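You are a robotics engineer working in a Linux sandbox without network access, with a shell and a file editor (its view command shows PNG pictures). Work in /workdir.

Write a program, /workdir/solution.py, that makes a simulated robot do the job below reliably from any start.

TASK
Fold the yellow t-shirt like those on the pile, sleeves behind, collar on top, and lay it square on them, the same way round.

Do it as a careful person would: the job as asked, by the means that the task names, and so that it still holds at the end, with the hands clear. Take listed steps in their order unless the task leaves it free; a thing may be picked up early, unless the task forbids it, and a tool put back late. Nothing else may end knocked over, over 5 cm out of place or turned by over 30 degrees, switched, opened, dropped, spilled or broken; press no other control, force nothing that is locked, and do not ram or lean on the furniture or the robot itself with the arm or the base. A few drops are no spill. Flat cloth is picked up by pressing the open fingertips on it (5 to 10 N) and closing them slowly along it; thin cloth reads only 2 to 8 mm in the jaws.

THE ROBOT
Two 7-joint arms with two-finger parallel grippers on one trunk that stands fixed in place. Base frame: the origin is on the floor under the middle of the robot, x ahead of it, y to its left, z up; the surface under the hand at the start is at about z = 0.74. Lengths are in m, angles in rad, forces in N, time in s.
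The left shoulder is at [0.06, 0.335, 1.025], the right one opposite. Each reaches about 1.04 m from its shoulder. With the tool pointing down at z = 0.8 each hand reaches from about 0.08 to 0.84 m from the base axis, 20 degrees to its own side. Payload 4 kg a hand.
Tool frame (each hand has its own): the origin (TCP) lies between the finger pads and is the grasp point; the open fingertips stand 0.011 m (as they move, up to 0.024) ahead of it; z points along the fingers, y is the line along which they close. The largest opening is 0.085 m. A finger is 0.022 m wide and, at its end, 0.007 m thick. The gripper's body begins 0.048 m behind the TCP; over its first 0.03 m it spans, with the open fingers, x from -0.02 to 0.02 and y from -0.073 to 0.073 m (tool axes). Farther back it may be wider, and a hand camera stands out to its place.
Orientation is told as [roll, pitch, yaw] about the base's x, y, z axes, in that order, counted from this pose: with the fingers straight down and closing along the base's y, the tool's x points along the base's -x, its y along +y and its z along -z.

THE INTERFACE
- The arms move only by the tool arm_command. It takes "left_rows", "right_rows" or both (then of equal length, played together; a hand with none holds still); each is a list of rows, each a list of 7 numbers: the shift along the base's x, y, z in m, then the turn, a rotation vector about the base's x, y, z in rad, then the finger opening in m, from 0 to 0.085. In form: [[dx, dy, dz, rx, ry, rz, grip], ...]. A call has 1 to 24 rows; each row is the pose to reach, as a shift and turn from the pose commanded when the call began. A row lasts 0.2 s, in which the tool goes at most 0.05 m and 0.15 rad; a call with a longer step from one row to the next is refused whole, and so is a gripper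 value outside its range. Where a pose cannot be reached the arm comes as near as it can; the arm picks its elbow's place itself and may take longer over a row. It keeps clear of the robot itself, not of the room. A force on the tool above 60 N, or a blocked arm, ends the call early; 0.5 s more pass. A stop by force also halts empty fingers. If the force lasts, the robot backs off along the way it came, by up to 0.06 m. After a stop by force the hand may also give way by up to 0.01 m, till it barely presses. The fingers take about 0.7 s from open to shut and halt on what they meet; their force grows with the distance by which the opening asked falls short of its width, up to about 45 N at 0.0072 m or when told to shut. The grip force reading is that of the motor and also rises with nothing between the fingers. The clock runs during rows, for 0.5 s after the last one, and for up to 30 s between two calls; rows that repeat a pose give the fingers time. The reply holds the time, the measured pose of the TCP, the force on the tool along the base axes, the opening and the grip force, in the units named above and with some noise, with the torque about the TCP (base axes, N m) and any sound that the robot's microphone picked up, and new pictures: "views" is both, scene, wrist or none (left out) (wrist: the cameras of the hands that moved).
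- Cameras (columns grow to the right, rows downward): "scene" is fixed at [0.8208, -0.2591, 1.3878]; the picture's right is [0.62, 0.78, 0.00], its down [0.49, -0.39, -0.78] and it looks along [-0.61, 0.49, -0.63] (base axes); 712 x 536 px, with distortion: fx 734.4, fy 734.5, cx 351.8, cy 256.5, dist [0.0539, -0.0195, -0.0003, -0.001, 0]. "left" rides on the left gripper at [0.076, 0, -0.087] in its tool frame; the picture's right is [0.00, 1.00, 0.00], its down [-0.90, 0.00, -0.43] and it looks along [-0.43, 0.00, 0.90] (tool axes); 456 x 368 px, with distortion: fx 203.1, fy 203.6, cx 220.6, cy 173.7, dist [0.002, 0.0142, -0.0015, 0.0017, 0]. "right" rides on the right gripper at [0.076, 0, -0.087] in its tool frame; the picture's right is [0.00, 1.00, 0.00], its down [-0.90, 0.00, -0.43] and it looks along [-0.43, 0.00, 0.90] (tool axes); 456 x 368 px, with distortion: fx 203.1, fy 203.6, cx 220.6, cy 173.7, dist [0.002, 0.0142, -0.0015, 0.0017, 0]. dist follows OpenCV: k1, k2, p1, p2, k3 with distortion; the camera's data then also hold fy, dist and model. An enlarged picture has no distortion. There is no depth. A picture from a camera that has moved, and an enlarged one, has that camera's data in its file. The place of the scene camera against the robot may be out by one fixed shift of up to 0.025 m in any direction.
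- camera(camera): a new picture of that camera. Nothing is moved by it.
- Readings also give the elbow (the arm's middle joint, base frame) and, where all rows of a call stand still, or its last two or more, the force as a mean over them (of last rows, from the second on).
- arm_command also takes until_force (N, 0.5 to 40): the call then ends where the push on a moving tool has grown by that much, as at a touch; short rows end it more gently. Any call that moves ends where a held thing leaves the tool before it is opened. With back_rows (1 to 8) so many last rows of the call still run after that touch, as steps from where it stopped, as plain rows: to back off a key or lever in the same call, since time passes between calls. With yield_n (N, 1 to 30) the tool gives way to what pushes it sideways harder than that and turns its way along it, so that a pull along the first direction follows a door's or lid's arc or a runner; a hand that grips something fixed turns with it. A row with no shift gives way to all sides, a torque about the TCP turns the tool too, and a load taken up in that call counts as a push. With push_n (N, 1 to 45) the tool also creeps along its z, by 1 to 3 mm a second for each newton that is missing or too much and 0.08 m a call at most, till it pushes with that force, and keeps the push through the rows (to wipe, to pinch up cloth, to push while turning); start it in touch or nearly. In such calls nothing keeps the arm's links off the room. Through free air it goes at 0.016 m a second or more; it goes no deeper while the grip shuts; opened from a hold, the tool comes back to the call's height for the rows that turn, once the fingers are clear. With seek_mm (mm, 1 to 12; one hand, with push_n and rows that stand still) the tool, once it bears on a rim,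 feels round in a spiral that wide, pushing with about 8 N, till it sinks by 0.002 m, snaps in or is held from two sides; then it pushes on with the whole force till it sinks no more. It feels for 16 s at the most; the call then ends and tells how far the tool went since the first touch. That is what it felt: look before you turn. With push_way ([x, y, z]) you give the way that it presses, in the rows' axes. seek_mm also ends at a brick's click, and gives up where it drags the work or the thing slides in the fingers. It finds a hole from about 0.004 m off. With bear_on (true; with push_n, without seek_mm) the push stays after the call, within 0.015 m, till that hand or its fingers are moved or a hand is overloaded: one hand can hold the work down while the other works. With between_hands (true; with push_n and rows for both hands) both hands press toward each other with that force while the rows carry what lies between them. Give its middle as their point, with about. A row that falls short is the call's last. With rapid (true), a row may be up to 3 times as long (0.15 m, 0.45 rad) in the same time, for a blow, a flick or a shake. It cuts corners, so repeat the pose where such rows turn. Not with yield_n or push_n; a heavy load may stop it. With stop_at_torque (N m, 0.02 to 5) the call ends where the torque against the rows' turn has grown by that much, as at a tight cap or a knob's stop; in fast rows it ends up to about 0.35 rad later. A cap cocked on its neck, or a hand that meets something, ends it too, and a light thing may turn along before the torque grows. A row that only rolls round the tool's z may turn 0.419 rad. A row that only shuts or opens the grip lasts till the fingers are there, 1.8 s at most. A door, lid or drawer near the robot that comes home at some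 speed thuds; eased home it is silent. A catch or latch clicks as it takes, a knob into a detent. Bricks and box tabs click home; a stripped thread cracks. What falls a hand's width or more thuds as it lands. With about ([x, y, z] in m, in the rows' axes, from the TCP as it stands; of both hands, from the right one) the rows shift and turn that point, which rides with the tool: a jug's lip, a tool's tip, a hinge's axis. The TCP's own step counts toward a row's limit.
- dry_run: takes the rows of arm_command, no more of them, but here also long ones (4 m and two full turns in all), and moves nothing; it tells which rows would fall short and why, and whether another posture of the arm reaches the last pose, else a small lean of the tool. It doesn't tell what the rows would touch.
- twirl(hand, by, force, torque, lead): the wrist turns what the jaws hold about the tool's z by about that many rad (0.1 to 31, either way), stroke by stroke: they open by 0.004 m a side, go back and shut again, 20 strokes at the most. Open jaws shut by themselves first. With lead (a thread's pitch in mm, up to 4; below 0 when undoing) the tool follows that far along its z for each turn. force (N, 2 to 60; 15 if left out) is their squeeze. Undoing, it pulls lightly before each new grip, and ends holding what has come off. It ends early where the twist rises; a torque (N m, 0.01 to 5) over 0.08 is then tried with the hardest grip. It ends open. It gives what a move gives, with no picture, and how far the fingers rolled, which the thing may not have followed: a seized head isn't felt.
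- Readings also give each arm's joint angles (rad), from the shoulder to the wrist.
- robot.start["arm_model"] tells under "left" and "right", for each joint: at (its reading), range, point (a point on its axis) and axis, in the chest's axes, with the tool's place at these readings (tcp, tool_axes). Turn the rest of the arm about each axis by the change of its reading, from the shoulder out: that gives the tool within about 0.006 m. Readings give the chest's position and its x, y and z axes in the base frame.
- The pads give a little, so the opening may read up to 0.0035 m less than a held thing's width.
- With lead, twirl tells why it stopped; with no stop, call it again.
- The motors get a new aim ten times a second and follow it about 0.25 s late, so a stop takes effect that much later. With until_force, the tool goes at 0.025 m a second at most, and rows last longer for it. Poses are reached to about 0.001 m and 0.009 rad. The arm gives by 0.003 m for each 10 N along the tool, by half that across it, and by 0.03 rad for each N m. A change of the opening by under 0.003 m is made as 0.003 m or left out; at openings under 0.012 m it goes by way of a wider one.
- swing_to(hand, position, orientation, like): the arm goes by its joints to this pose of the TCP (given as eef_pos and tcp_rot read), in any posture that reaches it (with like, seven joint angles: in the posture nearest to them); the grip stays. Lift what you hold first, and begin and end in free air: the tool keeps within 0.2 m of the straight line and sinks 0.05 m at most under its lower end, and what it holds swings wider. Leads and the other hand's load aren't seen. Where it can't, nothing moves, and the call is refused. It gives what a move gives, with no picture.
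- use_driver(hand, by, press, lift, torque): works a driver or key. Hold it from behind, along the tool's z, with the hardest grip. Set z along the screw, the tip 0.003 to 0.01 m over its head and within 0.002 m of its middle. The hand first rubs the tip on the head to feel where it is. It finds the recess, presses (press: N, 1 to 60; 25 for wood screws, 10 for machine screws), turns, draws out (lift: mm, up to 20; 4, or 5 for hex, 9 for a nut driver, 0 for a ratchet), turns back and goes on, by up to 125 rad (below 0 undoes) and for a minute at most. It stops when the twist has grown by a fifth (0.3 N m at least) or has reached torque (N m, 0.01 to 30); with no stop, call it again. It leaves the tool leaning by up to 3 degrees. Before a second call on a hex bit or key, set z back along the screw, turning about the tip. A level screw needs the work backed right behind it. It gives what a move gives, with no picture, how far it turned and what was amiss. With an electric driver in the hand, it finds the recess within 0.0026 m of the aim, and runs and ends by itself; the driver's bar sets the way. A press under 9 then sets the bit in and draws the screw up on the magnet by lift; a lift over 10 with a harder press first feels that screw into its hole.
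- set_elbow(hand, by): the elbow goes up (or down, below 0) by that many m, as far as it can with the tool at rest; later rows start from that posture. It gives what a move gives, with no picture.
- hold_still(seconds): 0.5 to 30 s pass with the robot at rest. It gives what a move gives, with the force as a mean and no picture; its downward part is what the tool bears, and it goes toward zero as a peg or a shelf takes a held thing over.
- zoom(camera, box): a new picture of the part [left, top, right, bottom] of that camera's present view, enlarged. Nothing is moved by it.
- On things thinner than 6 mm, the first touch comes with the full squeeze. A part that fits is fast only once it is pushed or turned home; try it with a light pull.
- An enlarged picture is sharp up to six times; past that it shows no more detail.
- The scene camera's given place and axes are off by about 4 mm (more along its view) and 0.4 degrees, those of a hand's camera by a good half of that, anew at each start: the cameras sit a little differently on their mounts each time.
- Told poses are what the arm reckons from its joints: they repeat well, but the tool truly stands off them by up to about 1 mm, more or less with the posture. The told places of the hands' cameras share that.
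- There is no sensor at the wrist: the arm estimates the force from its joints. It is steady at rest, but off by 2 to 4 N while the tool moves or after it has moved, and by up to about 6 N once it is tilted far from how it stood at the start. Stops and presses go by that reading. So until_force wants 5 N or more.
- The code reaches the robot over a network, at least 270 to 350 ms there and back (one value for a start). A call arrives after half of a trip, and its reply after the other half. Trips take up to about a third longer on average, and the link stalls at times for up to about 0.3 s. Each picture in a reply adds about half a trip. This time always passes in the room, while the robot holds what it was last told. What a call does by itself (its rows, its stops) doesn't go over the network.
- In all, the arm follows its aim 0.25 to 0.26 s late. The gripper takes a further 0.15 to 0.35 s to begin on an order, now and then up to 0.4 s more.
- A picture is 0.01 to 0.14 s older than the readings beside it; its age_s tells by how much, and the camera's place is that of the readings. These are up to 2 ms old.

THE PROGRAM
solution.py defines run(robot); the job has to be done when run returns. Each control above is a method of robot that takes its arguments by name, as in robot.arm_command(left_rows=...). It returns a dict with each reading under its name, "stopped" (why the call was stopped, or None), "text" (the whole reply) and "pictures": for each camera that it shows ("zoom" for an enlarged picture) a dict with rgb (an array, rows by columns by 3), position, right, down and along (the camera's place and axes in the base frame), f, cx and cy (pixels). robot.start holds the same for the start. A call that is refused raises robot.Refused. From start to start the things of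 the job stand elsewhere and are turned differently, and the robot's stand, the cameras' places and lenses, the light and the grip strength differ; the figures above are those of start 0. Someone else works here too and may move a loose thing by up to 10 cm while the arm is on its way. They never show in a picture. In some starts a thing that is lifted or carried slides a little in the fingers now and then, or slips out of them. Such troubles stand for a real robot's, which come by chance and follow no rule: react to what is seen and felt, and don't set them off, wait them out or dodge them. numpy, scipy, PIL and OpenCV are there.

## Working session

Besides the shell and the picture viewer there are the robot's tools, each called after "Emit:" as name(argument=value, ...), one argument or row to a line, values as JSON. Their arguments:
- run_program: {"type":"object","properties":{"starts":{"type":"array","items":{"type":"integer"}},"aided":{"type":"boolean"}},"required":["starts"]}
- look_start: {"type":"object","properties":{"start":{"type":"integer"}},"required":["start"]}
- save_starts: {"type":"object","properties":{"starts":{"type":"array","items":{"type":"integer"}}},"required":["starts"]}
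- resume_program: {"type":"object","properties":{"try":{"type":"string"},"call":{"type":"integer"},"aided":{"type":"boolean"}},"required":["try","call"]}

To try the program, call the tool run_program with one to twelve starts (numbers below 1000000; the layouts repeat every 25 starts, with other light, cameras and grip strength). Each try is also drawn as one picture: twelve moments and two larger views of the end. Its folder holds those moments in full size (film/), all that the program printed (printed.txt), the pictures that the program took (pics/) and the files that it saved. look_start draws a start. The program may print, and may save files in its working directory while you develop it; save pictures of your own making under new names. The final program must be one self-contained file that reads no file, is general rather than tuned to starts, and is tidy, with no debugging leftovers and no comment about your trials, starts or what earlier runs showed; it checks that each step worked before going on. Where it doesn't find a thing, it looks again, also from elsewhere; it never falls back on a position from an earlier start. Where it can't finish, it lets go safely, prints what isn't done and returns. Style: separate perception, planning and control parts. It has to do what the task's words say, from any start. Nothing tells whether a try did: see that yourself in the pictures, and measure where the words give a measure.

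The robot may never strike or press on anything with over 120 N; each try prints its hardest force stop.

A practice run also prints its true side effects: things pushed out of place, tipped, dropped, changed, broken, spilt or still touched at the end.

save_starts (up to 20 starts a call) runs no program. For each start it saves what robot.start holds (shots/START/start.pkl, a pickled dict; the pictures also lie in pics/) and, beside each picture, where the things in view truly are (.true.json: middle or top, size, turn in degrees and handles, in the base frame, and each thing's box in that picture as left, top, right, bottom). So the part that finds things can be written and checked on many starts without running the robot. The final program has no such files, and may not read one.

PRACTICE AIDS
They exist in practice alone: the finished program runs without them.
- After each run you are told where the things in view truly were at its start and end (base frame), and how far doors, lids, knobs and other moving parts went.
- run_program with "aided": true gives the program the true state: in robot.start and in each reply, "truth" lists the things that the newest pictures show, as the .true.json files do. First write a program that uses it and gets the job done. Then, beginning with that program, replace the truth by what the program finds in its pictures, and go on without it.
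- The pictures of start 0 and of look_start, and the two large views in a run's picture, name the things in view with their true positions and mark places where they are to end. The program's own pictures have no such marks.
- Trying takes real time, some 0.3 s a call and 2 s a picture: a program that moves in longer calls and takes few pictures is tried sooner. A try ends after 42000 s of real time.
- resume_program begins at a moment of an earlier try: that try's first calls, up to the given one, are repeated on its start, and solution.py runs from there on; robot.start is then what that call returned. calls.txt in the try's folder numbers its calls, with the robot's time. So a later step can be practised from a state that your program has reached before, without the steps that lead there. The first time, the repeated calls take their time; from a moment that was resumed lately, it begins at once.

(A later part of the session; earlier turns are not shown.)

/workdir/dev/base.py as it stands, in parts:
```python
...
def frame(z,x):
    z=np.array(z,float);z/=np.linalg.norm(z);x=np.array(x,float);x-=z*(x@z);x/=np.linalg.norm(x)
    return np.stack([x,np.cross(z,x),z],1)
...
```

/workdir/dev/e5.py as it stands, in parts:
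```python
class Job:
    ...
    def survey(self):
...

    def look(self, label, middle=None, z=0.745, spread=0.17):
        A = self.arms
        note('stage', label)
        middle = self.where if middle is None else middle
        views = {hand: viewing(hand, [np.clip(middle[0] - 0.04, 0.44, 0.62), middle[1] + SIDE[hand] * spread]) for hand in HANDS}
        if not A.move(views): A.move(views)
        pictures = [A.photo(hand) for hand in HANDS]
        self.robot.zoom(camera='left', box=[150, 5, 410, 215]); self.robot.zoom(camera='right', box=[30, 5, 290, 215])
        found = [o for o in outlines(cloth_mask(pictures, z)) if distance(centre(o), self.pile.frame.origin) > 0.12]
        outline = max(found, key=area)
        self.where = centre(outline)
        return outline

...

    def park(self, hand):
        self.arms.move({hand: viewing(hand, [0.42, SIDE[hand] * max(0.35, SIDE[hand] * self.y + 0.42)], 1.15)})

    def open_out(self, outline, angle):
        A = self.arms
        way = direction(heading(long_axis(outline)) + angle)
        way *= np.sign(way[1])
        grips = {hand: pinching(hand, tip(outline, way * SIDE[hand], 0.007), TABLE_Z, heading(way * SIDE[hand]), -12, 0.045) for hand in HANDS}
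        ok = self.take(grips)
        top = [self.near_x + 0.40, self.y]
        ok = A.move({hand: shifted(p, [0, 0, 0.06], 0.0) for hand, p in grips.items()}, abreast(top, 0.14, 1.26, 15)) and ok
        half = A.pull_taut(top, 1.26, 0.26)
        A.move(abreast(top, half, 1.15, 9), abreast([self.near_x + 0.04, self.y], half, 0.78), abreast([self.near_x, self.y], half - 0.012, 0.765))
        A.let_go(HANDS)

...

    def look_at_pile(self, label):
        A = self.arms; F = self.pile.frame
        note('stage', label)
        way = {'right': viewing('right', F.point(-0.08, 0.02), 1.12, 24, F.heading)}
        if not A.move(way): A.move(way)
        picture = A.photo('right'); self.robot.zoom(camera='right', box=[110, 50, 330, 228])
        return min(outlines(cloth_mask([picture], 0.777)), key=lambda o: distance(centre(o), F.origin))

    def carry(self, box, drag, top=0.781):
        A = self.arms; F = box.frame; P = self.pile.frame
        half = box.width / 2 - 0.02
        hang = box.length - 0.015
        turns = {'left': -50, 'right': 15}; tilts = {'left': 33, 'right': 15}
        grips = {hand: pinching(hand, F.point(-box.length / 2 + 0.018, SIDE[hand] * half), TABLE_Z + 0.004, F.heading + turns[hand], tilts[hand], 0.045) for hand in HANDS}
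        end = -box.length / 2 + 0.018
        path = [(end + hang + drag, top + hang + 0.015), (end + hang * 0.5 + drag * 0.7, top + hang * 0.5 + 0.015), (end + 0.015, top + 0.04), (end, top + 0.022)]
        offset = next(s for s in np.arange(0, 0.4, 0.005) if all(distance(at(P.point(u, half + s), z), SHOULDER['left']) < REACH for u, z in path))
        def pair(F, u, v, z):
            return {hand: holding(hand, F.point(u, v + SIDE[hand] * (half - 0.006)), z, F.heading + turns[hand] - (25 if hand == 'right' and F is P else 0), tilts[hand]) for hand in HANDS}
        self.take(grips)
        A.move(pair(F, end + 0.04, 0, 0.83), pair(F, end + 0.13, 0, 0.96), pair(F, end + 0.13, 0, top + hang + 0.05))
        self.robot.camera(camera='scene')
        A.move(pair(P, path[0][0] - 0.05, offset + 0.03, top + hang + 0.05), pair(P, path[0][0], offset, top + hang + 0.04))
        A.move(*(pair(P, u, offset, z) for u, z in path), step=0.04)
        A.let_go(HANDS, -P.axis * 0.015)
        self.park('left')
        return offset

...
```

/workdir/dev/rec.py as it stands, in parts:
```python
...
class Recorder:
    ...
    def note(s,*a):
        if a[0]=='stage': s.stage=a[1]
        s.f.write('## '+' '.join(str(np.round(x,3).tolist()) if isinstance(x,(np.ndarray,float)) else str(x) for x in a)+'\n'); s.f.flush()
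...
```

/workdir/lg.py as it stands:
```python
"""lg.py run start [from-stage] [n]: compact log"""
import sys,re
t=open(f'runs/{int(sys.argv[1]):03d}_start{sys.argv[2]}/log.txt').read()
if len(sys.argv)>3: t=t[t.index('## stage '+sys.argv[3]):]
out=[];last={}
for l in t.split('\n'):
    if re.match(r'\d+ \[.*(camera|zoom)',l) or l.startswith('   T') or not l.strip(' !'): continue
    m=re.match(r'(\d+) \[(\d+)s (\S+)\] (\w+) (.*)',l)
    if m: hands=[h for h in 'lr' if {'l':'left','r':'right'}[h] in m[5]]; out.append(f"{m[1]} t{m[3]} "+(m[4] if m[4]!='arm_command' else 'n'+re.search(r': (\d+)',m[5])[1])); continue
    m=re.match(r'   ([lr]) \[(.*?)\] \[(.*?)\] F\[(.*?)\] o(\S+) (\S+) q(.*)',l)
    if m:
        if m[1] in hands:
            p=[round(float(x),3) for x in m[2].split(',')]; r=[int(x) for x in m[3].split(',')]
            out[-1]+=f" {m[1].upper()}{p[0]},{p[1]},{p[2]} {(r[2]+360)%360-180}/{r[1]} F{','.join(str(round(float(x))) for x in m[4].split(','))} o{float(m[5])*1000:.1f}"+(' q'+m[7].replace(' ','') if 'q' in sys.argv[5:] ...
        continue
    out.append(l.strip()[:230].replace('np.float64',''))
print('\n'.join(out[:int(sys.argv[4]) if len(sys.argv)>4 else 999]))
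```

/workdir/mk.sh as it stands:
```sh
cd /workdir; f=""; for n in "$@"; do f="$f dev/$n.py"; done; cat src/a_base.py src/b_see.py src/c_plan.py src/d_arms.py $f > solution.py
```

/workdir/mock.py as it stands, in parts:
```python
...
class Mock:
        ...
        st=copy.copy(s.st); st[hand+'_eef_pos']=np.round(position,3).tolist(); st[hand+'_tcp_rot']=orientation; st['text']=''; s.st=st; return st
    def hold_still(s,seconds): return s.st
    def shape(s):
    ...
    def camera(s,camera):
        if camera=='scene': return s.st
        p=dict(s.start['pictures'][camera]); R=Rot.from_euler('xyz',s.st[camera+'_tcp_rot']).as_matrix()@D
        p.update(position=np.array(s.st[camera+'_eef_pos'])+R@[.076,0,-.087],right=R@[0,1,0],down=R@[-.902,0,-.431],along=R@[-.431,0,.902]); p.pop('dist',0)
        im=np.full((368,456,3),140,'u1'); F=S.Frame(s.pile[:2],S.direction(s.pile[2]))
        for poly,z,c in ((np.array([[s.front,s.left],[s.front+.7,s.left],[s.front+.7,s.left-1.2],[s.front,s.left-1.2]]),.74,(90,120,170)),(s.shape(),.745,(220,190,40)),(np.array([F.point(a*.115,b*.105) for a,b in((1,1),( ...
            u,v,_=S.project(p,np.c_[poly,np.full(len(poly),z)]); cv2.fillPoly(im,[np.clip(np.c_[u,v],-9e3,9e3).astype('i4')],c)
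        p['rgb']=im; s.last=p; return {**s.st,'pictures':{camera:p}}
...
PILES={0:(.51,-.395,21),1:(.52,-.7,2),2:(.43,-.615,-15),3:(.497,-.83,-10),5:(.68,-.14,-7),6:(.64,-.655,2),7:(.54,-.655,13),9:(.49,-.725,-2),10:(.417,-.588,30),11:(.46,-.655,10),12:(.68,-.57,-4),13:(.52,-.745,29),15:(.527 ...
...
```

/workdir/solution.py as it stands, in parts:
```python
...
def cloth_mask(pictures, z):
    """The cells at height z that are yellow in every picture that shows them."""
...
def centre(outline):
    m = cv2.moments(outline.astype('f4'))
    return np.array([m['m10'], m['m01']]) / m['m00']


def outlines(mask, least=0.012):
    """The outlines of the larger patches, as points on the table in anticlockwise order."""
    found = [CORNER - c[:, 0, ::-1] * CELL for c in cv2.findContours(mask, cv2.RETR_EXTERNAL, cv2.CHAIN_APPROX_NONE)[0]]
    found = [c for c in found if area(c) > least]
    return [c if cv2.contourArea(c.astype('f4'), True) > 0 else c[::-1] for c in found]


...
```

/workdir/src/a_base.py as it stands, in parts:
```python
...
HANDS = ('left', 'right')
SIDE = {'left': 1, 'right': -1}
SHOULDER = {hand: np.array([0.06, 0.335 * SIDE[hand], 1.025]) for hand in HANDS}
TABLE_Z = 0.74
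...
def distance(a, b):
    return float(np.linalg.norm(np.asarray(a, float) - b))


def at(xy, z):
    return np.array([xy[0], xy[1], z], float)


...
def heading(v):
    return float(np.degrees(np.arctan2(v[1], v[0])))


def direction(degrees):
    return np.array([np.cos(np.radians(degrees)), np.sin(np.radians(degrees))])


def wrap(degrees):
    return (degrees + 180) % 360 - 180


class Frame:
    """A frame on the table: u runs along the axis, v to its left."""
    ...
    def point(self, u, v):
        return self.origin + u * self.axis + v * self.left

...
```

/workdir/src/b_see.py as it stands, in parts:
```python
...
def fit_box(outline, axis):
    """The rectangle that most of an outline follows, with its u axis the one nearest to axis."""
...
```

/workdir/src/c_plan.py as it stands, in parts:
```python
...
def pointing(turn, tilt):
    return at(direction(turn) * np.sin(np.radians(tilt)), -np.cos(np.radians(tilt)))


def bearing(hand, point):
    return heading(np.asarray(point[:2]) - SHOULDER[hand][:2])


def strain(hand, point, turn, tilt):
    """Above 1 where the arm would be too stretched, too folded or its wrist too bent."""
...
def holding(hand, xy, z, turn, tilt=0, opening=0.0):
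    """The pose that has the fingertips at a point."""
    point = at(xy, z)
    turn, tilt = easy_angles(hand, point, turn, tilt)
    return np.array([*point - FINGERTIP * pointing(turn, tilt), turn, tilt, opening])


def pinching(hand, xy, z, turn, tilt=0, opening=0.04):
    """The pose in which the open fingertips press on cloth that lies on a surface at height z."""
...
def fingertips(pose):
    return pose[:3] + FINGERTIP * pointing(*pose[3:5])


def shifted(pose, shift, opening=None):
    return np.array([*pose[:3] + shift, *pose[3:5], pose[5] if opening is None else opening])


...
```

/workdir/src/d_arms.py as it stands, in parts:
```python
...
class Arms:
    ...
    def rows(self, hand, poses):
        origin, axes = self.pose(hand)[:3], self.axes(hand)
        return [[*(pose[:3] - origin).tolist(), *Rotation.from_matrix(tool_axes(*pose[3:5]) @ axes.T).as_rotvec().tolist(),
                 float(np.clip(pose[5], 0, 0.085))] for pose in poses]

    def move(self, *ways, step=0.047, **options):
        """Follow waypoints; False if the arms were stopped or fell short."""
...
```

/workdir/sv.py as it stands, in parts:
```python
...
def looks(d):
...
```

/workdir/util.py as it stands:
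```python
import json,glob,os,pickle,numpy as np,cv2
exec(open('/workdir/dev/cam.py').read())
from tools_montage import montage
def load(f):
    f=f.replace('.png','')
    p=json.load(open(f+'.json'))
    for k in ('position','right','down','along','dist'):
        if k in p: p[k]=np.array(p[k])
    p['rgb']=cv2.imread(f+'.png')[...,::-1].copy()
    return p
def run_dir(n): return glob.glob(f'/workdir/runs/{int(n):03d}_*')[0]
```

View /workdir/tmp/a.png

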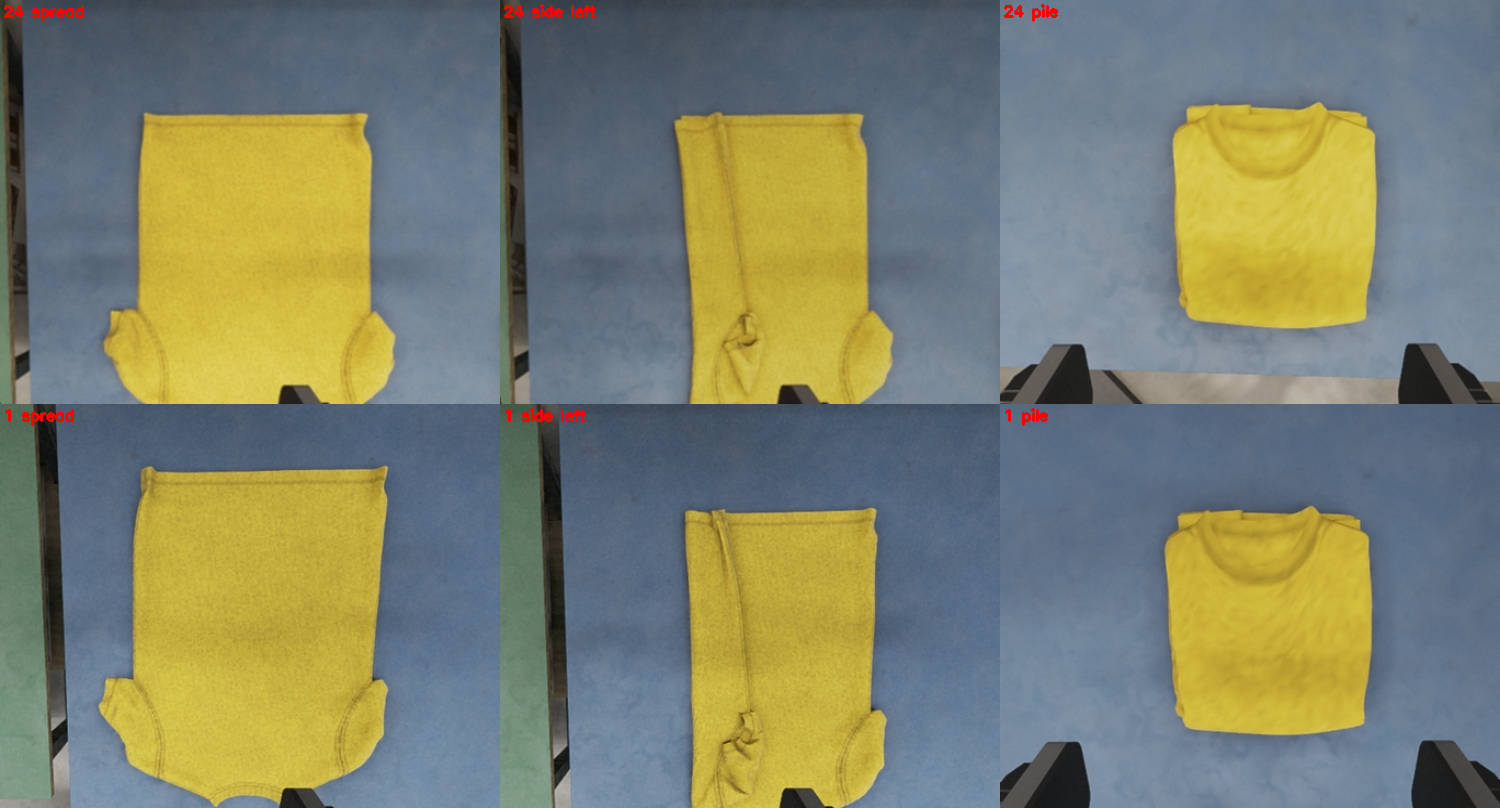

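```bash
cd /workdir; python lg.py 9 24 spread 40 q | cut -c1-260; python - <<'E'
import numpy as np, solution as S
from mock import PILES
for i,(x,y,h) in PILES.items():
    P=S.Frame((x,y),S.direction(h)); out=[]
    for way in (P.left,-P.axis):
        for R in (1.05,1.02):
            s=next((s for s in np.arange(0,.5,.005) if all(S.distance(S.at(P.point(u,.085)+way*s,z),S.SHOULDER['left'])<R for u,z in((.135,1.02),(-.10,.80)))),9)
            out.append(round(float(s),3))
    print(i,(x,y,h),out)
E
```

```text
## stage spread
30 t82.5 n10 L0.612,0.17,1.238 0/21 F1,0,2 o85.0 q[0.4,0.4,0.0,0.7,0.1,1.6,-0.3] R0.613,-0.17,1.239 0/21 F-1,1,2 o85.0 q[0.4,0.4,0.1,0.7,0.1,1.6,-0.3]
35 t86.7 n7 R0.415,-0.42,1.169 0/12 F0,0,2 o85.0 q[-0.1,-0.0,0.2,1.5,-0.1,1.5,0.3]
36 t89.5 n9 R0.494,-0.134,0.917 45/36 F-1,-1,2 o35.1 q[-0.3,0.4,-0.6,2.2,-0.8,0.1,1.3]
## grips [0.896, 0.149, 0.767, -12.547, 30.0, 0.035] [0.598, 0.209, 0.767, 45.345, 12.0, 0.035]
37 t93.1 n10 L0.895,0.149,0.888 -12/33 F1,1,1 o35.1 q[0.2,1.1,-0.1,0.7,0.1,0.8,-0.0]
38 t95.8 n8 R0.591,0.19,0.887 45/19 F0,0,0 o35.1 q[0.9,1.0,0.3,0.9,-0.3,1.0,0.2]
! right hand out of reach, approached as far as the arm can: row 8 (row 8: the arm would meet the other arm; short by 0.018 m and 0.017 rad)
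39 t99.2 n5 L0.896,0.149,0.767 -12/30 F2,1,2 o35.1 q[0.1,1.4,-0.7,0.6,0.8,0.8,-0.3] R0.598,0.209,0.767 46/12 F0,2,2 o35.1 q[0.9,1.2,0.3,0.7,-0.3,1.1,0.1]
## press {'left': 1.6999999999999997, 'right': 1.4}
40 t100.1 n1 L0.897,0.149,0.767 -13/30 F0,2,5 o35.1 q[0.1,1.4,-0.6,0.6,0.8,0.8,-0.3] R0.598,0.209,0.767 46/12 F0,0,5 o35.1 q[0.9,1.2,0.3,0.7,-0.3,1.1,0.1]
## press {'left': 4.5, 'right': 4.699999999999999}
41 t102.0 n1 L0.896,0.146,0.767 -13/30 F0,-1,7 o3.9 q[0.1,1.4,-0.7,0.6,0.8,0.8,-0.3] R0.599,0.209,0.768 45/12 F0,-1,6 o2.7 q[0.9,1.2,0.3,0.7,-0.3,1.1,0.1]
42 t105.7 n10 L0.888,0.081,0.774 -12/33 F1,0,2 o3.5 q[0.2,1.3,-0.6,0.6,0.8,0.7,-0.4] R0.596,-0.003,0.777 45/12 F-1,2,1 o2.7 q[0.6,0.9,0.2,1.4,-0.4,0.7,0.5]
43 t108.8 n8 L0.888,0.065,0.884 -12/36 F2,1,2 o35.5 q[0.2,1.2,-0.6,0.6,0.8,0.8,-0.4] R0.596,-0.018,0.886 45/12 F1,0,0 o34.7 q[0.6,0.7,0.3,1.3,-0.3,0.9,0.5]
44 t112.0 n12 R0.414,-0.42,1.17 0/12 F0,3,-1 o85.0 q[0.4,-0.1,0.6,1.5,-0.0,1.5,0.3]
## stage side left
45 t115.6 n10 L0.613,0.17,1.239 0/21 F1,1,1 o84.6 q[0.1,0.5,-0.7,0.7,0.5,1.7,-0.5] R0.614,-0.168,1.238 0/21 F0,0,1 o85.0 q[0.6,0.5,0.5,0.7,-0.2,1.6,-0.2]
50 t119.8 n7 L0.415,0.42,1.169 0/12 F2,0,1 o84.6 q[-0.9,-0.0,-0.6,1.5,-0.1,1.4,0.3]
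51 t123.2 n9 L0.488,0.122,0.916 -45/35 F2,2,2 o34.7 q[-0.3,0.4,-0.7,2.2,0.1,0.1,0.4]
## grips [0.899, -0.138, 0.767, 13.229, 30.0, 0.035] [0.591, -0.198, 0.766, -45.116, 9.0, 0.035]
52 t126.7 n10 R0.897,-0.138,0.887 13/36 F0,0,0 o34.7 q[0.3,1.1,0.3,0.8,-0.4,0.7,0.2]
53 t129.2 n8 L0.575,-0.156,0.889 -45/18 F0,1,1 o34.7 q[0.6,0.9,-0.2,1.1,0.2,0.9,-0.1]
! left hand out of reach, approached as far as the arm can: row 8 (row 8: the arm would meet the other arm; short by 0.044 m and 0.052 rad)
54 t130.2 n1 L0.575,-0.156,0.89 -45/18 F0,2,1 o34.7 q[0.6,0.9,-0.2,1.1,0.2,0.9,-0.1]
! left hand out of reach, approached as far as the arm can: row 1 (row 1: the arm would meet the other arm; short by 0.043 m and 0.052 rad)
55 t134.5 n5 L0.577,-0.159,0.882 -45/17 F1,1,2 o34.7 q[0.7,0.9,-0.2,1.0,0.2,0.9,-0.1] R0.897,-0.138,0.854 13/34 F-1,1,0 o34.7 q[0.0,1.3,-0.8,0.7,1.0,0.8,-0.4]
! left hand out of reach, approached as far as the arm can: row 1 (row 1: the arm would meet the other arm; short by 0.029 m and 0.035 rad)
## press {'right': -1.6, 'left': 0.7999999999999999}
56 t135.7 n1 L0.577,-0.158,0.878 -45/17 F1,1,2 o34.7 q[0.7,0.9,-0.2,1.0,0.2,0.9,-0.1] R0.898,-0.138,0.85 13/34 F-1,1,1 o34.7 q[0.0,1.3,-0.8,0.7,1.0,0.8,-0.4]
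## press {'right': 0.0, 'left': 0.7000000000000001}
57 t136.6 n1 L0.577,-0.158,0.874 -45/17 F1,0,1 o34.7 q[0.7,0.9,-0.2,1.1,0.2,0.9,-0.1] R0.898,-0.138,0.846 13/34 F0,-1,2 o34.7 q[0.0,1.3,-0.8,0.7,1.0,0.8,-0.4]
58 t138.1 n1 L0.577,-0.158,0.875 -45/17 F2,0,1 o0.0 q[0.7,0.9,-0.2,1.1,0.2,0.9,-0.1] R0.898,-0.138,0.846 13/34 F-1,0,1 o0.0 q[0.0,1.3,-0.8,0.7,1.0,0.8,-0.4]
59 t141.8 n10 L0.582,-0.024,0.781 -45/9 F1,0,1 o0.0 q[0.5,0.9,-0.2,1.3,0.2,0.8,0.1] R0.888,-0.075,0.779 14/33 F-1,0,2 o0.0 q[0.1,1.4,-0.8,0.6,1.0,0.8,-0.4]
60 t144.3 n8 L0.582,-0.009,0.892 -45/9 F1,0,1 o34.7 q[0.4,0.8,-0.3,1.2,0.2,1.0,0.1] R0.887,-0.06,0.889 14/36 F-1,0,2 o34.7 q[0.1,1.2,-0.8,0.6,1.0,0.9,-0.4]
61 t148.3 n12 L0.416,0.419,1.169 0/12 F1,-1,0 o84.6 q[-0.2,-0.0,0.1,1.5,-0.1,1.5,0.3]
## stage side right
62 t151.8 n10 L0.613,0.131,1.239 0/21 F2,0,0 o84.6 q[0.4,0.5,-0.2,0.6,0.2,1.7,-0.4] R0.614,-0.21,1.24 0/18 F0,0,0 o85.0 q[-0.1,0.6,-1.0,0.7,0.7,1.8,-0.5]
## stage strip
67 t155.7 n1 L0.613,0.129,1.238 0/21 F1,1,1 o84.6 q[0.4,0.5,-0.2,0.6,0.2,1.7,-0.4] R0.614,-0.209,1.239 0/18 F-2,1,-1 o85.0 q[-0.1,0.6,-0.9,0.6,0.7,1.8,-0.5]
0 (0.51, -0.395, 21) [0.0, 0.0, 0.0, 0.0]
1 (0.52, -0.7, 2) [0.08, 0.115, 0.15, 0.23]
2 (0.43, -0.615, -15) [0.0, 0.035, 0.0, 0.035]
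3 (0.497, -0.83, -10) [0.275, 0.315, 0.41, 9.0]
5 (0.68, -0.14, -7) [0.0, 0.0, 0.0, 0.0]
6 (0.64, -0.655, 2) [0.125, 0.165, 0.185, 0.25]
7 (0.54, -0.655, 13) [0.01, 0.045, 0.025, 0.13]
9 (0.49, -0.725, -2) [0.1, 0.14, 0.175, 0.26]
10 (0.417, -0.588, 30) [0.0, 0.0, 0.0, 0.0]
11 (0.46, -0.655, 10) [0.0, 0.005, 0.0, 0.015]
12 (0.68, -0.57, -4) [0.115, 0.165, 0.11, 0.155]
13 (0.52, -0.745, 29) [0.085, 0.115, 9.0, 9.0]
15 (0.527, -0.616, 15) [0.0, 0.0, 0.0, 0.0]
16 (0.66, -0.67, -30) [9.0, 9.0, 0.23, 0.265]
18 (0.625, -0.685, 26) [0.055, 0.09, 9.0, 9.0]
19 (0.555, -0.69, 28) [0.04, 0.07, 9.0, 9.0]
20 (0.565, -0.583, -10) [0.045, 0.09, 0.04, 0.085]
22 (0.656, -0.55, 3) [0.035, 0.075, 0.045, 0.095]
23 (0.592, -0.526, 26) [0.0, 0.0, 0.0, 0.0]
24 (0.57, -0.505, 0) [0.0, 0.0, 0.0, 0.0]
```

```bash
cd /workdir; python - <<'E'
s=open('dev/e5.py').read()
head=s[:s.index('    def look(self')]
lp=s[s.index('    def look_at_pile'):s.index('    def carry')]
pk=s[s.index('    def park'):s.index('    def open_out')]
open('dev/e6.py','w').write(head+lp+pk+'''
    def push(self, box, way, travel):
        A = self.arms; F = box.frame
        half = abs(way @ F.axis) * 0.122 + abs(way @ F.left) * 0.108
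        start, end = F.origin - way * (half + 0.04), F.origin + way * (travel - half - 0.011)
        sign = 1 if abs(wrap(heading(way) - bearing('right', start))) < 90 else -1
        turn = heading(way * sign)
        turn = bearing('right', start) + wrap(turn - bearing('right', start))
        def pose(xy, z):
            tilt = next((k for k in range(6 * sign, 60, 3) if strain('right', at(xy, z + 0.011), turn, k) < 1), 30)
            p = at(xy, z + 0.011 * abs(np.sin(np.radians(tilt)))) - 0.011 * pointing(turn, tilt)
            return {'right': np.array([*p, turn, tilt, 0.085])}
        note('push', start, end, pose(start, 0.746)['right'], pose(end, 0.746)['right'])
        if not A.move(pose(start, 0.92)): A.move(pose(start, 0.92))
        A.move(pose(start, 0.80))
        A.move(pose(start, 0.746), until_force=8)
        A.move(pose(start + way * 0.05, 0.746), until_force=15)
        if not A.state['stopped']:
            A.move(pose((start + end) / 2, 0.746), pose(end, 0.746), step=0.015)
        self.robot.camera(camera='right')
        here = fingertips(A.pose('right'))[:2] - way * 0.02
        A.move(pose(here, 0.75), pose(here, 0.9))

    def clearance(self):
        A = self.arms
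        F = Frame((self.hem_x - 0.48, self.y), (1, 0))
        for same, other in (HANDS, HANDS[::-1]):
            side = SIDE[same]
            sleeve, corner = F.point(0.14, side * 0.23), F.point(0.465, side * 0.16)
            self.park(other); self.park(same)
            for tilt in (30, 45, 54):
                g = {same: pinching(same, corner, TABLE_Z, bearing(same, corner), 0, 0.035), other: pinching(other, sleeve, TABLE_Z, bearing(other, sleeve), tilt, 0.035)}
                ways = [{same: shifted(g[same], [0, 0, 0.1]), other: holding(other, F.point(0.06, -side * 0.12), 0.9, g[other][3], tilt)},
                        {same: shifted(g[same], [0, 0, 0.1]), other: shifted(g[other], [0, 0, 0.08])}, g]
                r = self.robot.dry_run(**{h + '_rows': A.rows(h, [w[h] for w in ways]) for h in HANDS})
                note('dry', same, tilt, g[other], r['text'][-300:])

def run(robot):
    J = Job(robot); A = J.arms
    J.survey()
    def see(label):
        J.pile = fit_box(J.look_at_pile(label), J.pile.frame.axis); F = J.pile.frame
        print(label, F.origin.round(3), round(F.heading), end='; ')
        return F
    P = see('pile')
    way = -P.axis if P.heading < -20 else P.left
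    travel = 0.25 if P.origin[1] < -0.8 else 0.15
    J.push(J.pile, way, travel)
    J.pile = J.pile._replace(frame=Frame(P.origin + way * travel, P.axis))
    Q = see('pushed')
    if distance(Q.origin, P.origin) > 0.03:
        back = -Q.left if P.heading > -20 else Q.axis
        J.push(J.pile, back, (P.origin - Q.origin) @ back)
        J.pile = J.pile._replace(frame=P)
        see('back')
    J.clearance()
''')
E
sh mk.sh ids e6 rec; cat >> mock.py.tmp <<'E'
E
rm mock.py.tmp; sed -i 's/    def hold_still(s,seconds): return s.st/    def hold_still(s,seconds): return s.st\n    def dry_run(s,**k): return {**s.st,"text":""}/' mock.py; python mock.py 3 16 6 13; grep -h '## push' tmp/mock3.txt tmp/mock16.txt tmp/mock6.txt tmp/mock13.txt
```

```text
pile [ 0.497 -0.829] -10; pushed [ 0.498 -0.829] -10;  clock 25.6
pile [ 0.662 -0.67 ] -30; pushed [ 0.662 -0.669] -30;  clock 22.0
pile [ 0.642 -0.654] 2; pushed [ 0.641 -0.654] 2;  clock 24.2
pile [ 0.52  -0.744] 29; pushed [ 0.521 -0.743] 29;  clock 24.8
## push [0.472, -0.975] [0.52, -0.7] [0.472, -0.972, 0.76, -100.0, 18.0, 0.085] [0.52, -0.701, 0.758, -100.0, -6.0, 0.085]
## push [0.803, -0.751] [0.648, -0.662] [0.798, -0.748, 0.761, -30.0, 30.0, 0.085] [0.648, -0.662, 0.758, -30.0, -3.0, 0.085]
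## push [0.647, -0.802] [0.641, -0.623] [0.647, -0.799, 0.76, -88.0, 18.0, 0.085] [0.641, -0.624, 0.758, -88.0, -6.0, 0.085]
## push [0.592, -0.873] [0.505, -0.716] [0.591, -0.871, 0.759, -61.0, 12.0, 0.085] [0.505, -0.718, 0.758, -61.0, -6.0, 0.085]
```

Emit:
run_program(
  starts=[3,16,6,13,9,12],
  aided=true,
)

```text
start 3: the program ran to its end; ended at 81 s after 37 calls; force stops 0; side effects: none; picture: runs/010_start3/film.png
truly, at the start (base frame, m): yellow t-shirt middle [0.527, -0.245, 0.775], its own corners (two of the hem, then the upper outer ends) [[0.449, -0.266, 0.742], [0.516, -0.224, 0.742], [0.575, -0.334, 0.741], [0.447, -0.196, 0.743]], the middle of its top edge [0.631, -0.264, 0.742], 18% lying open
truly, at the end (base frame, m): yellow t-shirt middle [0.527, -0.245, 0.775], its own corners (two of the hem, then the upper outer ends) [[0.449, -0.266, 0.742], [0.516, -0.224, 0.742], [0.575, -0.334, 0.741], [0.447, -0.196, 0.743]], the middle of its top edge [0.631, -0.264, 0.742], 18% lying open
pile [ 0.493 -0.829] -10; pushed [ 0.531 -0.583] -8; back [ 0.487 -0.823] -11;

start 16: the program ran to its end; ended at 67 s after 37 calls; force stops 0; side effects: none; picture: runs/010_start16/film.png
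truly, at the start (base frame, m): yellow t-shirt middle [0.562, -0.183, 0.775], its own corners (two of the hem, then the upper outer ends) [[0.482, -0.187, 0.742], [0.556, -0.159, 0.742], [0.59, -0.28, 0.741], [0.494, -0.118, 0.743]], the middle of its top edge [0.66, -0.223, 0.742], 18% lying open
truly, at the end (base frame, m): yellow t-shirt middle [0.562, -0.183, 0.775], its own corners (two of the hem, then the upper outer ends) [[0.482, -0.187, 0.742], [0.556, -0.159, 0.742], [0.59, -0.28, 0.741], [0.494, -0.118, 0.743]], the middle of its top edge [0.66, -0.223, 0.742], 18% lying open
pile [ 0.66  -0.671] -31; pushed [ 0.527 -0.59 ] -31; back [ 0.659 -0.662] -29;

start 6: the program ran to its end; ended at 76 s after 37 calls; force stops 0; side effects: none; picture: runs/010_start6/film.png
truly, at the start (base frame, m): yellow t-shirt middle [0.621, -0.036, 0.775], its own corners (two of the hem, then the upper outer ends) [[0.55, 0.001, 0.742], [0.628, -0.013, 0.742], [0.597, -0.134, 0.741], [0.595, 0.054, 0.743]], the middle of its top edge [0.686, -0.12, 0.742], 18% lying open
truly, at the end (base frame, m): yellow t-shirt middle [0.621, -0.036, 0.775], its own corners (two of the hem, then the upper outer ends) [[0.55, 0.001, 0.742], [0.628, -0.013, 0.742], [0.597, -0.134, 0.741], [0.595, 0.054, 0.743]], the middle of its top edge [0.686, -0.12, 0.742], 18% lying open
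pile [ 0.633 -0.658] 0; pushed [ 0.629 -0.511] 3; back [ 0.628 -0.653] -1;

start 13: the program ran to its end; ended at 76 s after 37 calls; force stops 0; side effects: none; picture: runs/010_start13/film.png
truly, at the start (base frame, m): yellow t-shirt middle [0.473, -0.043, 0.775], its own corners (two of the hem, then the upper outer ends) [[0.393, -0.048, 0.742], [0.467, -0.019, 0.742], [0.503, -0.139, 0.741], [0.404, 0.021, 0.743]], the middle of its top edge [0.572, -0.082, 0.742], 18% lying open; folded yellow t-shirt middle [0.517, -0.749, 0.771], turned -60.0 degrees; folded yellow t-shirt middle [0.523, -0.74, 0.75], turned -62.0 degrees
truly, at the end (base frame, m): yellow t-shirt middle [0.473, -0.043, 0.775], its own corners (two of the hem, then the upper outer ends) [[0.393, -0.048, 0.742], [0.467, -0.019, 0.742], [0.503, -0.139, 0.741], [0.404, 0.021, 0.743]], the middle of its top edge [0.572, -0.082, 0.742], 18% lying open
pile [ 0.518 -0.751] 28; pushed [ 0.446 -0.626] 31; back [ 0.513 -0.751] 26;

start 9: the program ran to its end; ended at 75 s after 37 calls; force stops 0; side effects: none; picture: runs/010_start9/film.png
truly, at the start (base frame, m): yellow t-shirt middle [0.532, -0.112, 0.775], its own corners (two of the hem, then the upper outer ends) [[0.456, -0.137, 0.742], [0.52, -0.091, 0.742], [0.585, -0.198, 0.741], [0.449, -0.067, 0.743]], the middle of its top edge [0.637, -0.126, 0.742], 18% lying open
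truly, at the end (base frame, m): yellow t-shirt middle [0.532, -0.112, 0.775], its own corners (two of the hem, then the upper outer ends) [[0.456, -0.137, 0.742], [0.52, -0.091, 0.742], [0.585, -0.198, 0.741], [0.449, -0.067, 0.743]], the middle of its top edge [0.637, -0.126, 0.742], 18% lying open
pile [ 0.486 -0.724] 0; pushed [ 0.479 -0.577] 2; back [ 0.476 -0.717] -3;

start 12: the program ran to its end; ended at 73 s after 37 calls; force stops 0; side effects: none; picture: runs/010_start12/film.png
truly, at the start (base frame, m): yellow t-shirt middle [0.608, -0.041, 0.775], its own corners (two of the hem, then the upper outer ends) [[0.529, -0.025, 0.742], [0.608, -0.017, 0.742], [0.611, -0.142, 0.741], [0.558, 0.039, 0.743]], the middle of its top edge [0.693, -0.105, 0.742], 18% lying open
truly, at the end (base frame, m): yellow t-shirt middle [0.608, -0.041, 0.775], its own corners (two of the hem, then the upper outer ends) [[0.529, -0.025, 0.742], [0.608, -0.017, 0.742], [0.611, -0.142, 0.741], [0.558, 0.039, 0.743]], the middle of its top edge [0.693, -0.105, 0.742], 18% lying open
pile [ 0.676 -0.571] -4; pushed [ 0.678 -0.427] 1; back [ 0.674 -0.569] -2;
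```

```bash
cd /workdir; python sv.py 10 'pile,pushed,back' 3 16 6 13 --px 240 --cols 6; python lg.py 10 16 pile 22 | cut -c1-200; for s in 3 6 13; do grep -h '## dry' runs/010_start$s/log.txt | cut -c1-260; done; python - <<'E'
import pickle
for s in (3,16,6,13):
    c=pickle.load(open(f'/workdir/runs/010_start{s}/calls.pkl','rb'))
    last=None
    for n,k,r,t,st in c:
        if n=='camera' and st!='survey':
            T=[(x['centre'],x['yaw']) for x in r.get('truth',[]) if x['name'].startswith('folded')]
            if T: print(s,st,T)
E
```

```text
## stage pile
5 t20.2 n6 R0.594,-0.607,1.139 -31/24 F-1,1,1 o85.1
## push [0.799, -0.754] [0.645, -0.662] [0.794, -0.751, 0.761, -31.0, 30.0, 0.085] [0.646, -0.662, 0.758, -31.0, -3.0, 0.085]
8 t23.7 n7 R0.794,-0.75,0.937 -31/36 F-1,1,4 o85.1
9 t25.1 n3 R0.795,-0.752,0.817 -31/31 F-1,1,4 o85.1
10 t28.1 n2 R0.793,-0.751,0.757 -31/30 F0,1,2 o85.1
11 t30.9 n2 R0.752,-0.726,0.761 -31/21 F2,-1,2 o85.1
12 t33.5 n9 R0.646,-0.662,0.757 -31/-3 F1,0,2 o85.1
14 t35.9 n5 R0.66,-0.672,0.912 -31/6 F-1,1,1 o85.1
## stage pushed
15 t39.1 n8 R0.467,-0.531,1.139 -31/24 F-1,1,1 o85.1
## push [0.388, -0.507] [0.546, -0.602] [0.387, -0.506, 0.758, -31.0, 6.0, 0.085] [0.545, -0.601, 0.758, -31.0, 6.0, 0.085]
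18 t42.3 n5 R0.386,-0.506,0.931 -31/6 F-2,1,1 o85.1
19 t43.7 n3 R0.387,-0.507,0.812 -31/6 F0,1,2 o85.1
20 t46.7 n2 R0.387,-0.506,0.758 -31/6 F0,-1,1 o85.1
21 t49.5 n2 R0.43,-0.532,0.759 -31/6 F-1,0,3 o85.1
22 t52.4 n10 R0.544,-0.602,0.758 -31/6 F-2,1,2 o85.1
24 t55.5 n5 R0.527,-0.591,0.911 -31/6 F-1,1,1 o85.1
## stage back
25 t57.8 n6 R0.595,-0.608,1.139 -31/24 F-1,1,0 o85.1
28 t61.0 n5 R0.415,-0.51,1.169 0/12 F0,1,2 o85.1
29 t62.8 n4 L0.415,0.35,1.17 0/12 F-1,-1,-1 o85.1
## dry left 30 [0.489, 0.039, 0.767, 41.091, 30.0, 0.035] every row is in reach
## dry left 45 [0.484, 0.035, 0.766, 41.091, 45.0, 0.035] every row is in reach
## dry left 54 [0.481, 0.032, 0.764, 41.091, 54.0, 0.035] every row is in reach
## dry right 30 [0.488, -0.417, 0.767, -60.337, 33.0, 0.035] every row is in reach
## dry right 45 [0.486, -0.413, 0.766, -60.337, 45.0, 0.035] every row is in reach
## dry right 54 [0.484, -0.41, 0.764, -60.337, 54.0, 0.035] every row is in reach
## dry left 30 [0.561, 0.229, 0.767, 48.379, 30.0, 0.035] every row is in reach
## dry left 45 [0.556, 0.224, 0.766, 48.379, 45.0, 0.035] every row is in reach
## dry left 54 [0.554, 0.221, 0.764, 48.379, 54.0, 0.035] every row is in reach
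## dry right 30 [0.561, -0.229, 0.767, -48.379, 30.0, 0.035] every row is in reach
## dry right 45 [0.556, -0.224, 0.766, -48.379, 45.0, 0.035] every row is in reach
## dry right 54 [0.554, -0.221, 0.764, -48.379, 54.0, 0.035] every row is in reach
## dry left 30 [0.489, 0.193, 0.767, 50.894, 30.0, 0.035] every row is in reach
## dry left 45 [0.485, 0.188, 0.766, 50.894, 45.0, 0.035] every row is in reach
## dry left 54 [0.482, 0.185, 0.764, 50.894, 54.0, 0.035] every row is in reach
## dry right 30 [0.489, -0.265, 0.767, -54.417, 30.0, 0.035] every row is in reach
## dry right 45 [0.485, -0.259, 0.766, -54.417, 45.0, 0.035] every row is in reach
## dry right 54 [0.483, -0.256, 0.764, -54.417, 54.0, 0.035] every row is in reach
3 pile [([0.493, -0.828, 0.771], -99.0), ([0.502, -0.833, 0.75], -101.0)]
3 pile [([0.538, -0.593, 0.75], -97.0), ([0.529, -0.582, 0.771], -95.0)]
3 pushed [([0.529, -0.582, 0.771], -95.0), ([0.538, -0.593, 0.75], -97.0)]
3 pushed [([0.496, -0.831, 0.75], -103.0), ([0.484, -0.82, 0.771], -101.0)]
3 back [([0.484, -0.82, 0.771], -101.0), ([0.496, -0.831, 0.75], -103.0)]
16 pile [([0.659, -0.673, 0.771], -119.0), ([0.669, -0.669, 0.75], -122.0)]
16 pile [([0.536, -0.59, 0.75], -122.0), ([0.522, -0.588, 0.771], -121.0)]
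16 pushed [([0.522, -0.588, 0.771], -121.0), ([0.536, -0.59, 0.75], -122.0)]
16 pushed [([0.658, -0.662, 0.771], -118.0), ([0.661, -0.661, 0.75], -120.0)]
16 back [([0.658, -0.662, 0.771], -118.0), ([0.661, -0.661, 0.75], -120.0)]
6 pile [([0.637, -0.656, 0.771], -87.0), ([0.647, -0.65, 0.75], -90.0)]
6 pile [([0.644, -0.509, 0.75], -87.0), ([0.632, -0.509, 0.771], -84.0)]
6 pushed [([0.632, -0.509, 0.771], -84.0), ([0.644, -0.509, 0.75], -87.0)]
6 pushed [([0.639, -0.653, 0.75], -92.0), ([0.63, -0.651, 0.771], -90.0)]
6 back [([0.63, -0.651, 0.771], -90.0), ([0.639, -0.653, 0.75], -92.0)]
13 pile [([0.517, -0.749, 0.771], -60.0), ([0.523, -0.74, 0.75], -62.0)]
13 pile [([0.453, -0.62, 0.75], -59.0), ([0.444, -0.623, 0.771], -57.0)]
13 pushed [([0.444, -0.623, 0.771], -57.0), ([0.453, -0.62, 0.75], -59.0)]
13 pushed [([0.521, -0.744, 0.75], -64.0), ([0.511, -0.748, 0.771], -62.0)]
13 back [([0.511, -0.748, 0.771], -62.0), ([0.521, -0.744, 0.75], -64.0)]
```

View /workdir/tmp/a.png

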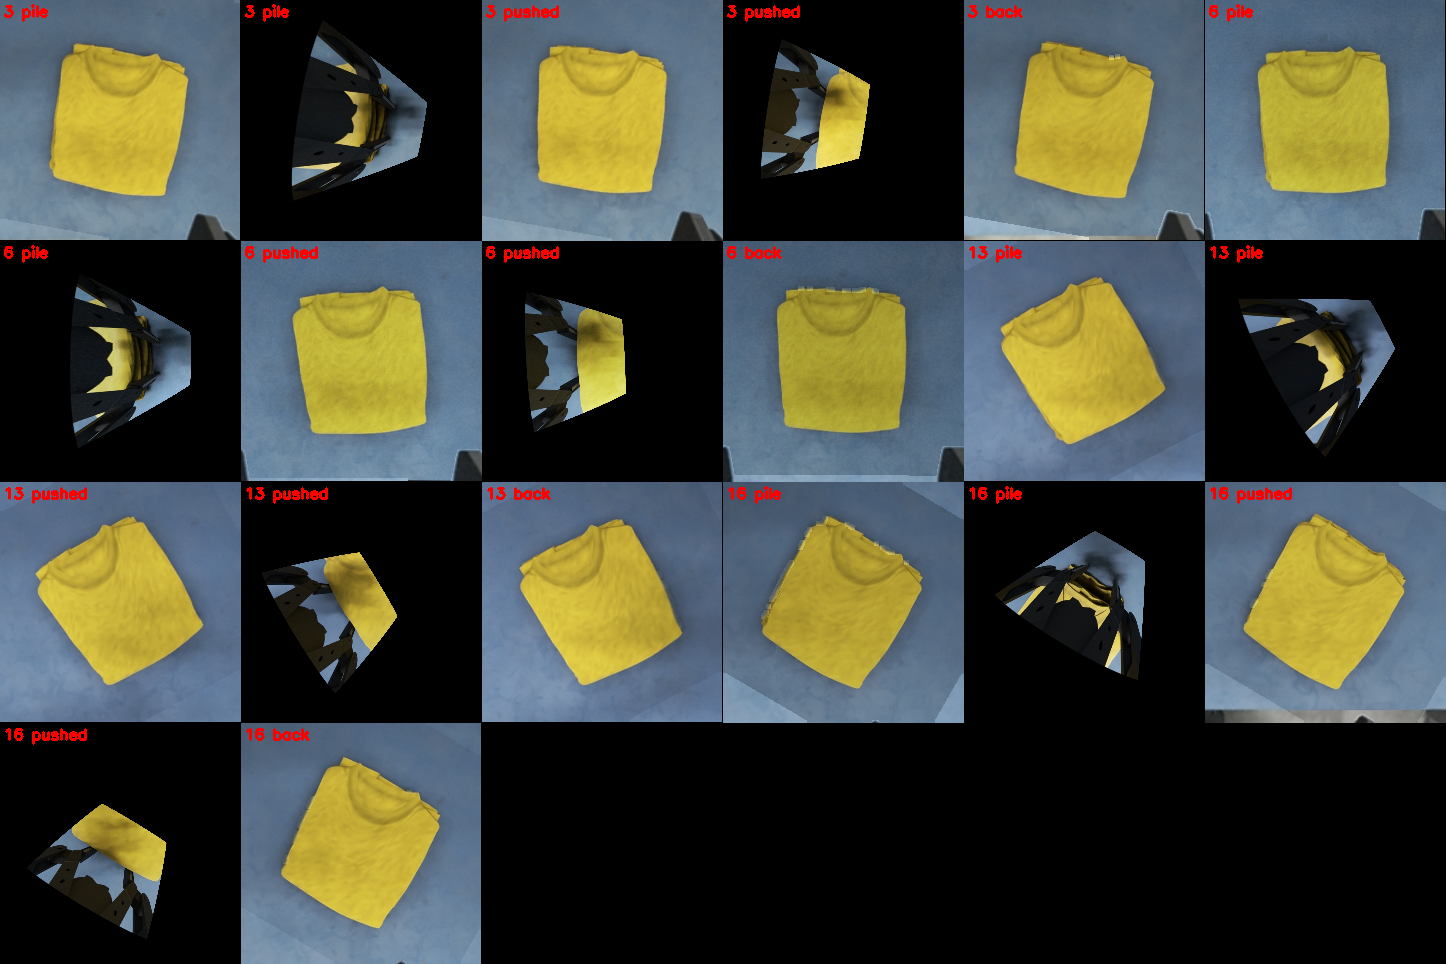

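```bash
cd /workdir; python lg.py 9 24 strip 24 | cut -c1-200; python - <<'E'
from sv import *
import solution as S
for s in (24,0,1,2):
    d=f'runs/009_start{s}'
    for stage,files in looks(d):
        if stage in('spread','strip','folded'):
            P=[load(f) for f in files if 'zoom' not in f and 'scene' not in f]
            if not P: continue
            o=max(S.outlines(S.cloth_mask(P,0.745)),key=S.area); yc=np.median(o[:,1]); m=abs(o[:,1]-yc)<0.07; xc=S.centre(o)[0]
            print(s,stage,np.percentile(o[m&(o[:,0]<xc),0],[10,50]).round(3),np.median(o[m&(o[:,0]>xc),0]).round(3),end=' | ')
    c=pickle.load(open(d+'/calls.pkl','rb'))
    for n,k,r,t,st in c:
        T=[x for x in r.get('truth',[]) if x['name']=='yellow t-shirt']
        if n=='camera' and k['camera']=='left' and st in('spread','side left','folded') and T: print('\n  ',st,T[0]['own_corners'],T[0]['neck'],T[0]['top_z'],end='')
    print()
E
```

```text
## stage strip
67 t155.7 n1 L0.613,0.129,1.238 0/21 F1,1,1 o84.6 R0.614,-0.209,1.239 0/18 F-2,1,-1 o85.0
## strip 0.464 0.273 0.841 0.477
## grips [0.464, 0.061, 0.767, -31.573, 15.0, 0.04] [0.502, -0.164, 0.767, 38.427, 15.0, 0.04]
72 t160.6 n9 L0.464,0.062,0.887 -31/15 F2,1,1 o40.6 R0.501,-0.165,0.887 38/15 F0,0,0 o39.8
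73 t162.4 n5 L0.464,0.061,0.768 -31/15 F2,1,4 o40.6 R0.502,-0.164,0.767 38/15 F2,0,2 o39.8
## press {'left': 3.3000000000000003, 'right': 1.7}
74 t163.3 n1 L0.464,0.061,0.768 -32/15 F0,1,10 o41.0 R0.502,-0.164,0.766 38/15 F0,0,6 o40.2
## press {'left': 8.700000000000001, 'right': 6.2}
75 t165.6 n1 L0.467,0.061,0.769 -32/16 F3,3,12 o3.5 R0.503,-0.162,0.768 38/16 F0,1,8 o3.5
76 t169.5 n14 L0.866,0.091,0.784 -22/30 F0,-2,2 o3.5 R0.86,-0.15,0.785 29/27 F-3,3,1 o3.5
77 t172.8 n8 L0.894,0.095,0.893 -22/36 F2,-1,1 o34.7 R0.888,-0.149,0.893 29/33 F0,0,-1 o35.5
## stage folded
78 t176.3 n10 L0.613,0.131,1.239 0/21 F2,0,2 o85.0 R0.614,-0.211,1.24 0/18 F-1,2,1 o85.0
## stage pile
83 t180.7 n7 R0.475,-0.489,1.138 2/24 F0,3,0 o85.0
## grips [0.728, 0.087, 0.77, -49.573, 33.0, 0.045] [0.736, -0.151, 0.77, 15.427, 15.0, 0.045]
86 t185.5 n11 L0.728,0.086,0.891 -50/33 F2,1,1 o45.2 R0.736,-0.153,0.89 16/15 F0,1,0 o45.2
87 t188.0 n5 L0.728,0.088,0.769 -50/33 F1,1,1 o45.2 R0.736,-0.148,0.769 16/15 F-1,1,3 o45.2
## press {'left': 0.5000000000000001, 'right': 2.3000000000000003}
88 t189.0 n1 L0.728,0.088,0.766 -50/33 F2,0,4 o45.2 R0.737,-0.148,0.767 16/15 F-1,1,4 o45.6
## press {'left': 3.6999999999999997, 'right': 3.4000000000000004}
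89 t190.9 n1 L0.728,0.087,0.768 -50/34 F0,-2,4 o6.2 R0.737,-0.146,0.769 15/15 F0,4,5 o5.5
90 t193.4 n8 L0.85,0.09,1.027 -50/45 F2,-2,0 o6.2 R0.85,-0.149,1.029 15/32 F-1,4,0 o4.7
24 spread [0.438 0.446] 0.914 | 24 strip [0.438 0.446] 0.914 | 24 folded [0.712 0.714] 0.914 | 
   spread [[0.916, 0.159, 0.743], [0.911, -0.157, 0.745], [0.567, -0.183, 0.741], [0.567, 0.194, 0.741]] [0.441, -0.008, 0.742] 0.773
   side left [[0.911, 0.059, 0.762], [0.912, -0.158, 0.745], [0.567, -0.183, 0.741], [0.565, 0.036, 0.758]] [0.442, -0.007, 0.742] 0.773
   folded [[0.913, 0.054, 0.751], [0.913, -0.165, 0.745], [0.812, -0.18, 0.754], [0.876, 0.06, 0.751]] [0.855, 0.022, 0.772] 0.794
0 spread [0.358 0.366] 0.826 | 0 strip [0.362 0.368] 0.826 | 0 folded [0.626 0.626] 0.828 | 
   spread [[0.827, 0.163, 0.744], [0.831, -0.136, 0.742], [0.492, -0.15, 0.741], [0.503, 0.187, 0.748]] [0.361, 0.013, 0.742] 0.778
   side left [[0.81, 0.115, 0.752], [0.832, -0.141, 0.742], [0.492, -0.15, 0.741], [0.47, 0.062, 0.761]] [0.361, 0.012, 0.742] 0.778
   folded [[0.816, 0.115, 0.751], [0.832, -0.141, 0.742], [0.732, -0.111, 0.776], [0.768, 0.099, 0.75]] [0.756, 0.046, 0.765] 0.8
1 spread [0.362 0.368] 0.836 | 1 strip [0.362 0.368] 0.836 | 1 folded [0.646 0.648] 0.839 | 
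   spread [[0.834, 0.071, 0.752], [0.829, -0.252, 0.746], [0.499, -0.255, 0.741], [0.494, 0.087, 0.741]] [0.361, -0.091, 0.742] 0.774
   side left [[0.83, -0.03, 0.758], [0.83, -0.252, 0.745], [0.499, -0.255, 0.741], [0.488, -0.045, 0.763]] [0.361, -0.09, 0.742] 0.774
   folded [[0.834, -0.046, 0.753], [0.831, -0.258, 0.746], [0.745, -0.27, 0.758], [0.801, -0.038, 0.749]] [0.773, -0.059, 0.766] 0.802
2 spread [0.362 0.37 ] 0.834 | 2 strip [0.366 0.374] 0.836 | 2 folded [0.63 0.63] 0.838 | 
   spread [[0.837, 0.134, 0.742], [0.829, -0.189, 0.742], [0.5, -0.235, 0.747], [0.502, 0.128, 0.746]] [0.362, -0.033, 0.742] 0.776
   side left [[0.819, 0.055, 0.759], [0.834, -0.192, 0.742], [0.506, -0.234, 0.746], [0.486, 0.016, 0.763]] [0.363, -0.034, 0.742] 0.776
   folded [[0.819, 0.054, 0.756], [0.836, -0.191, 0.742], [0.732, -0.214, 0.741], [0.788, 0.05, 0.758]] [0.796, -0.019, 0.767] 0.806
```

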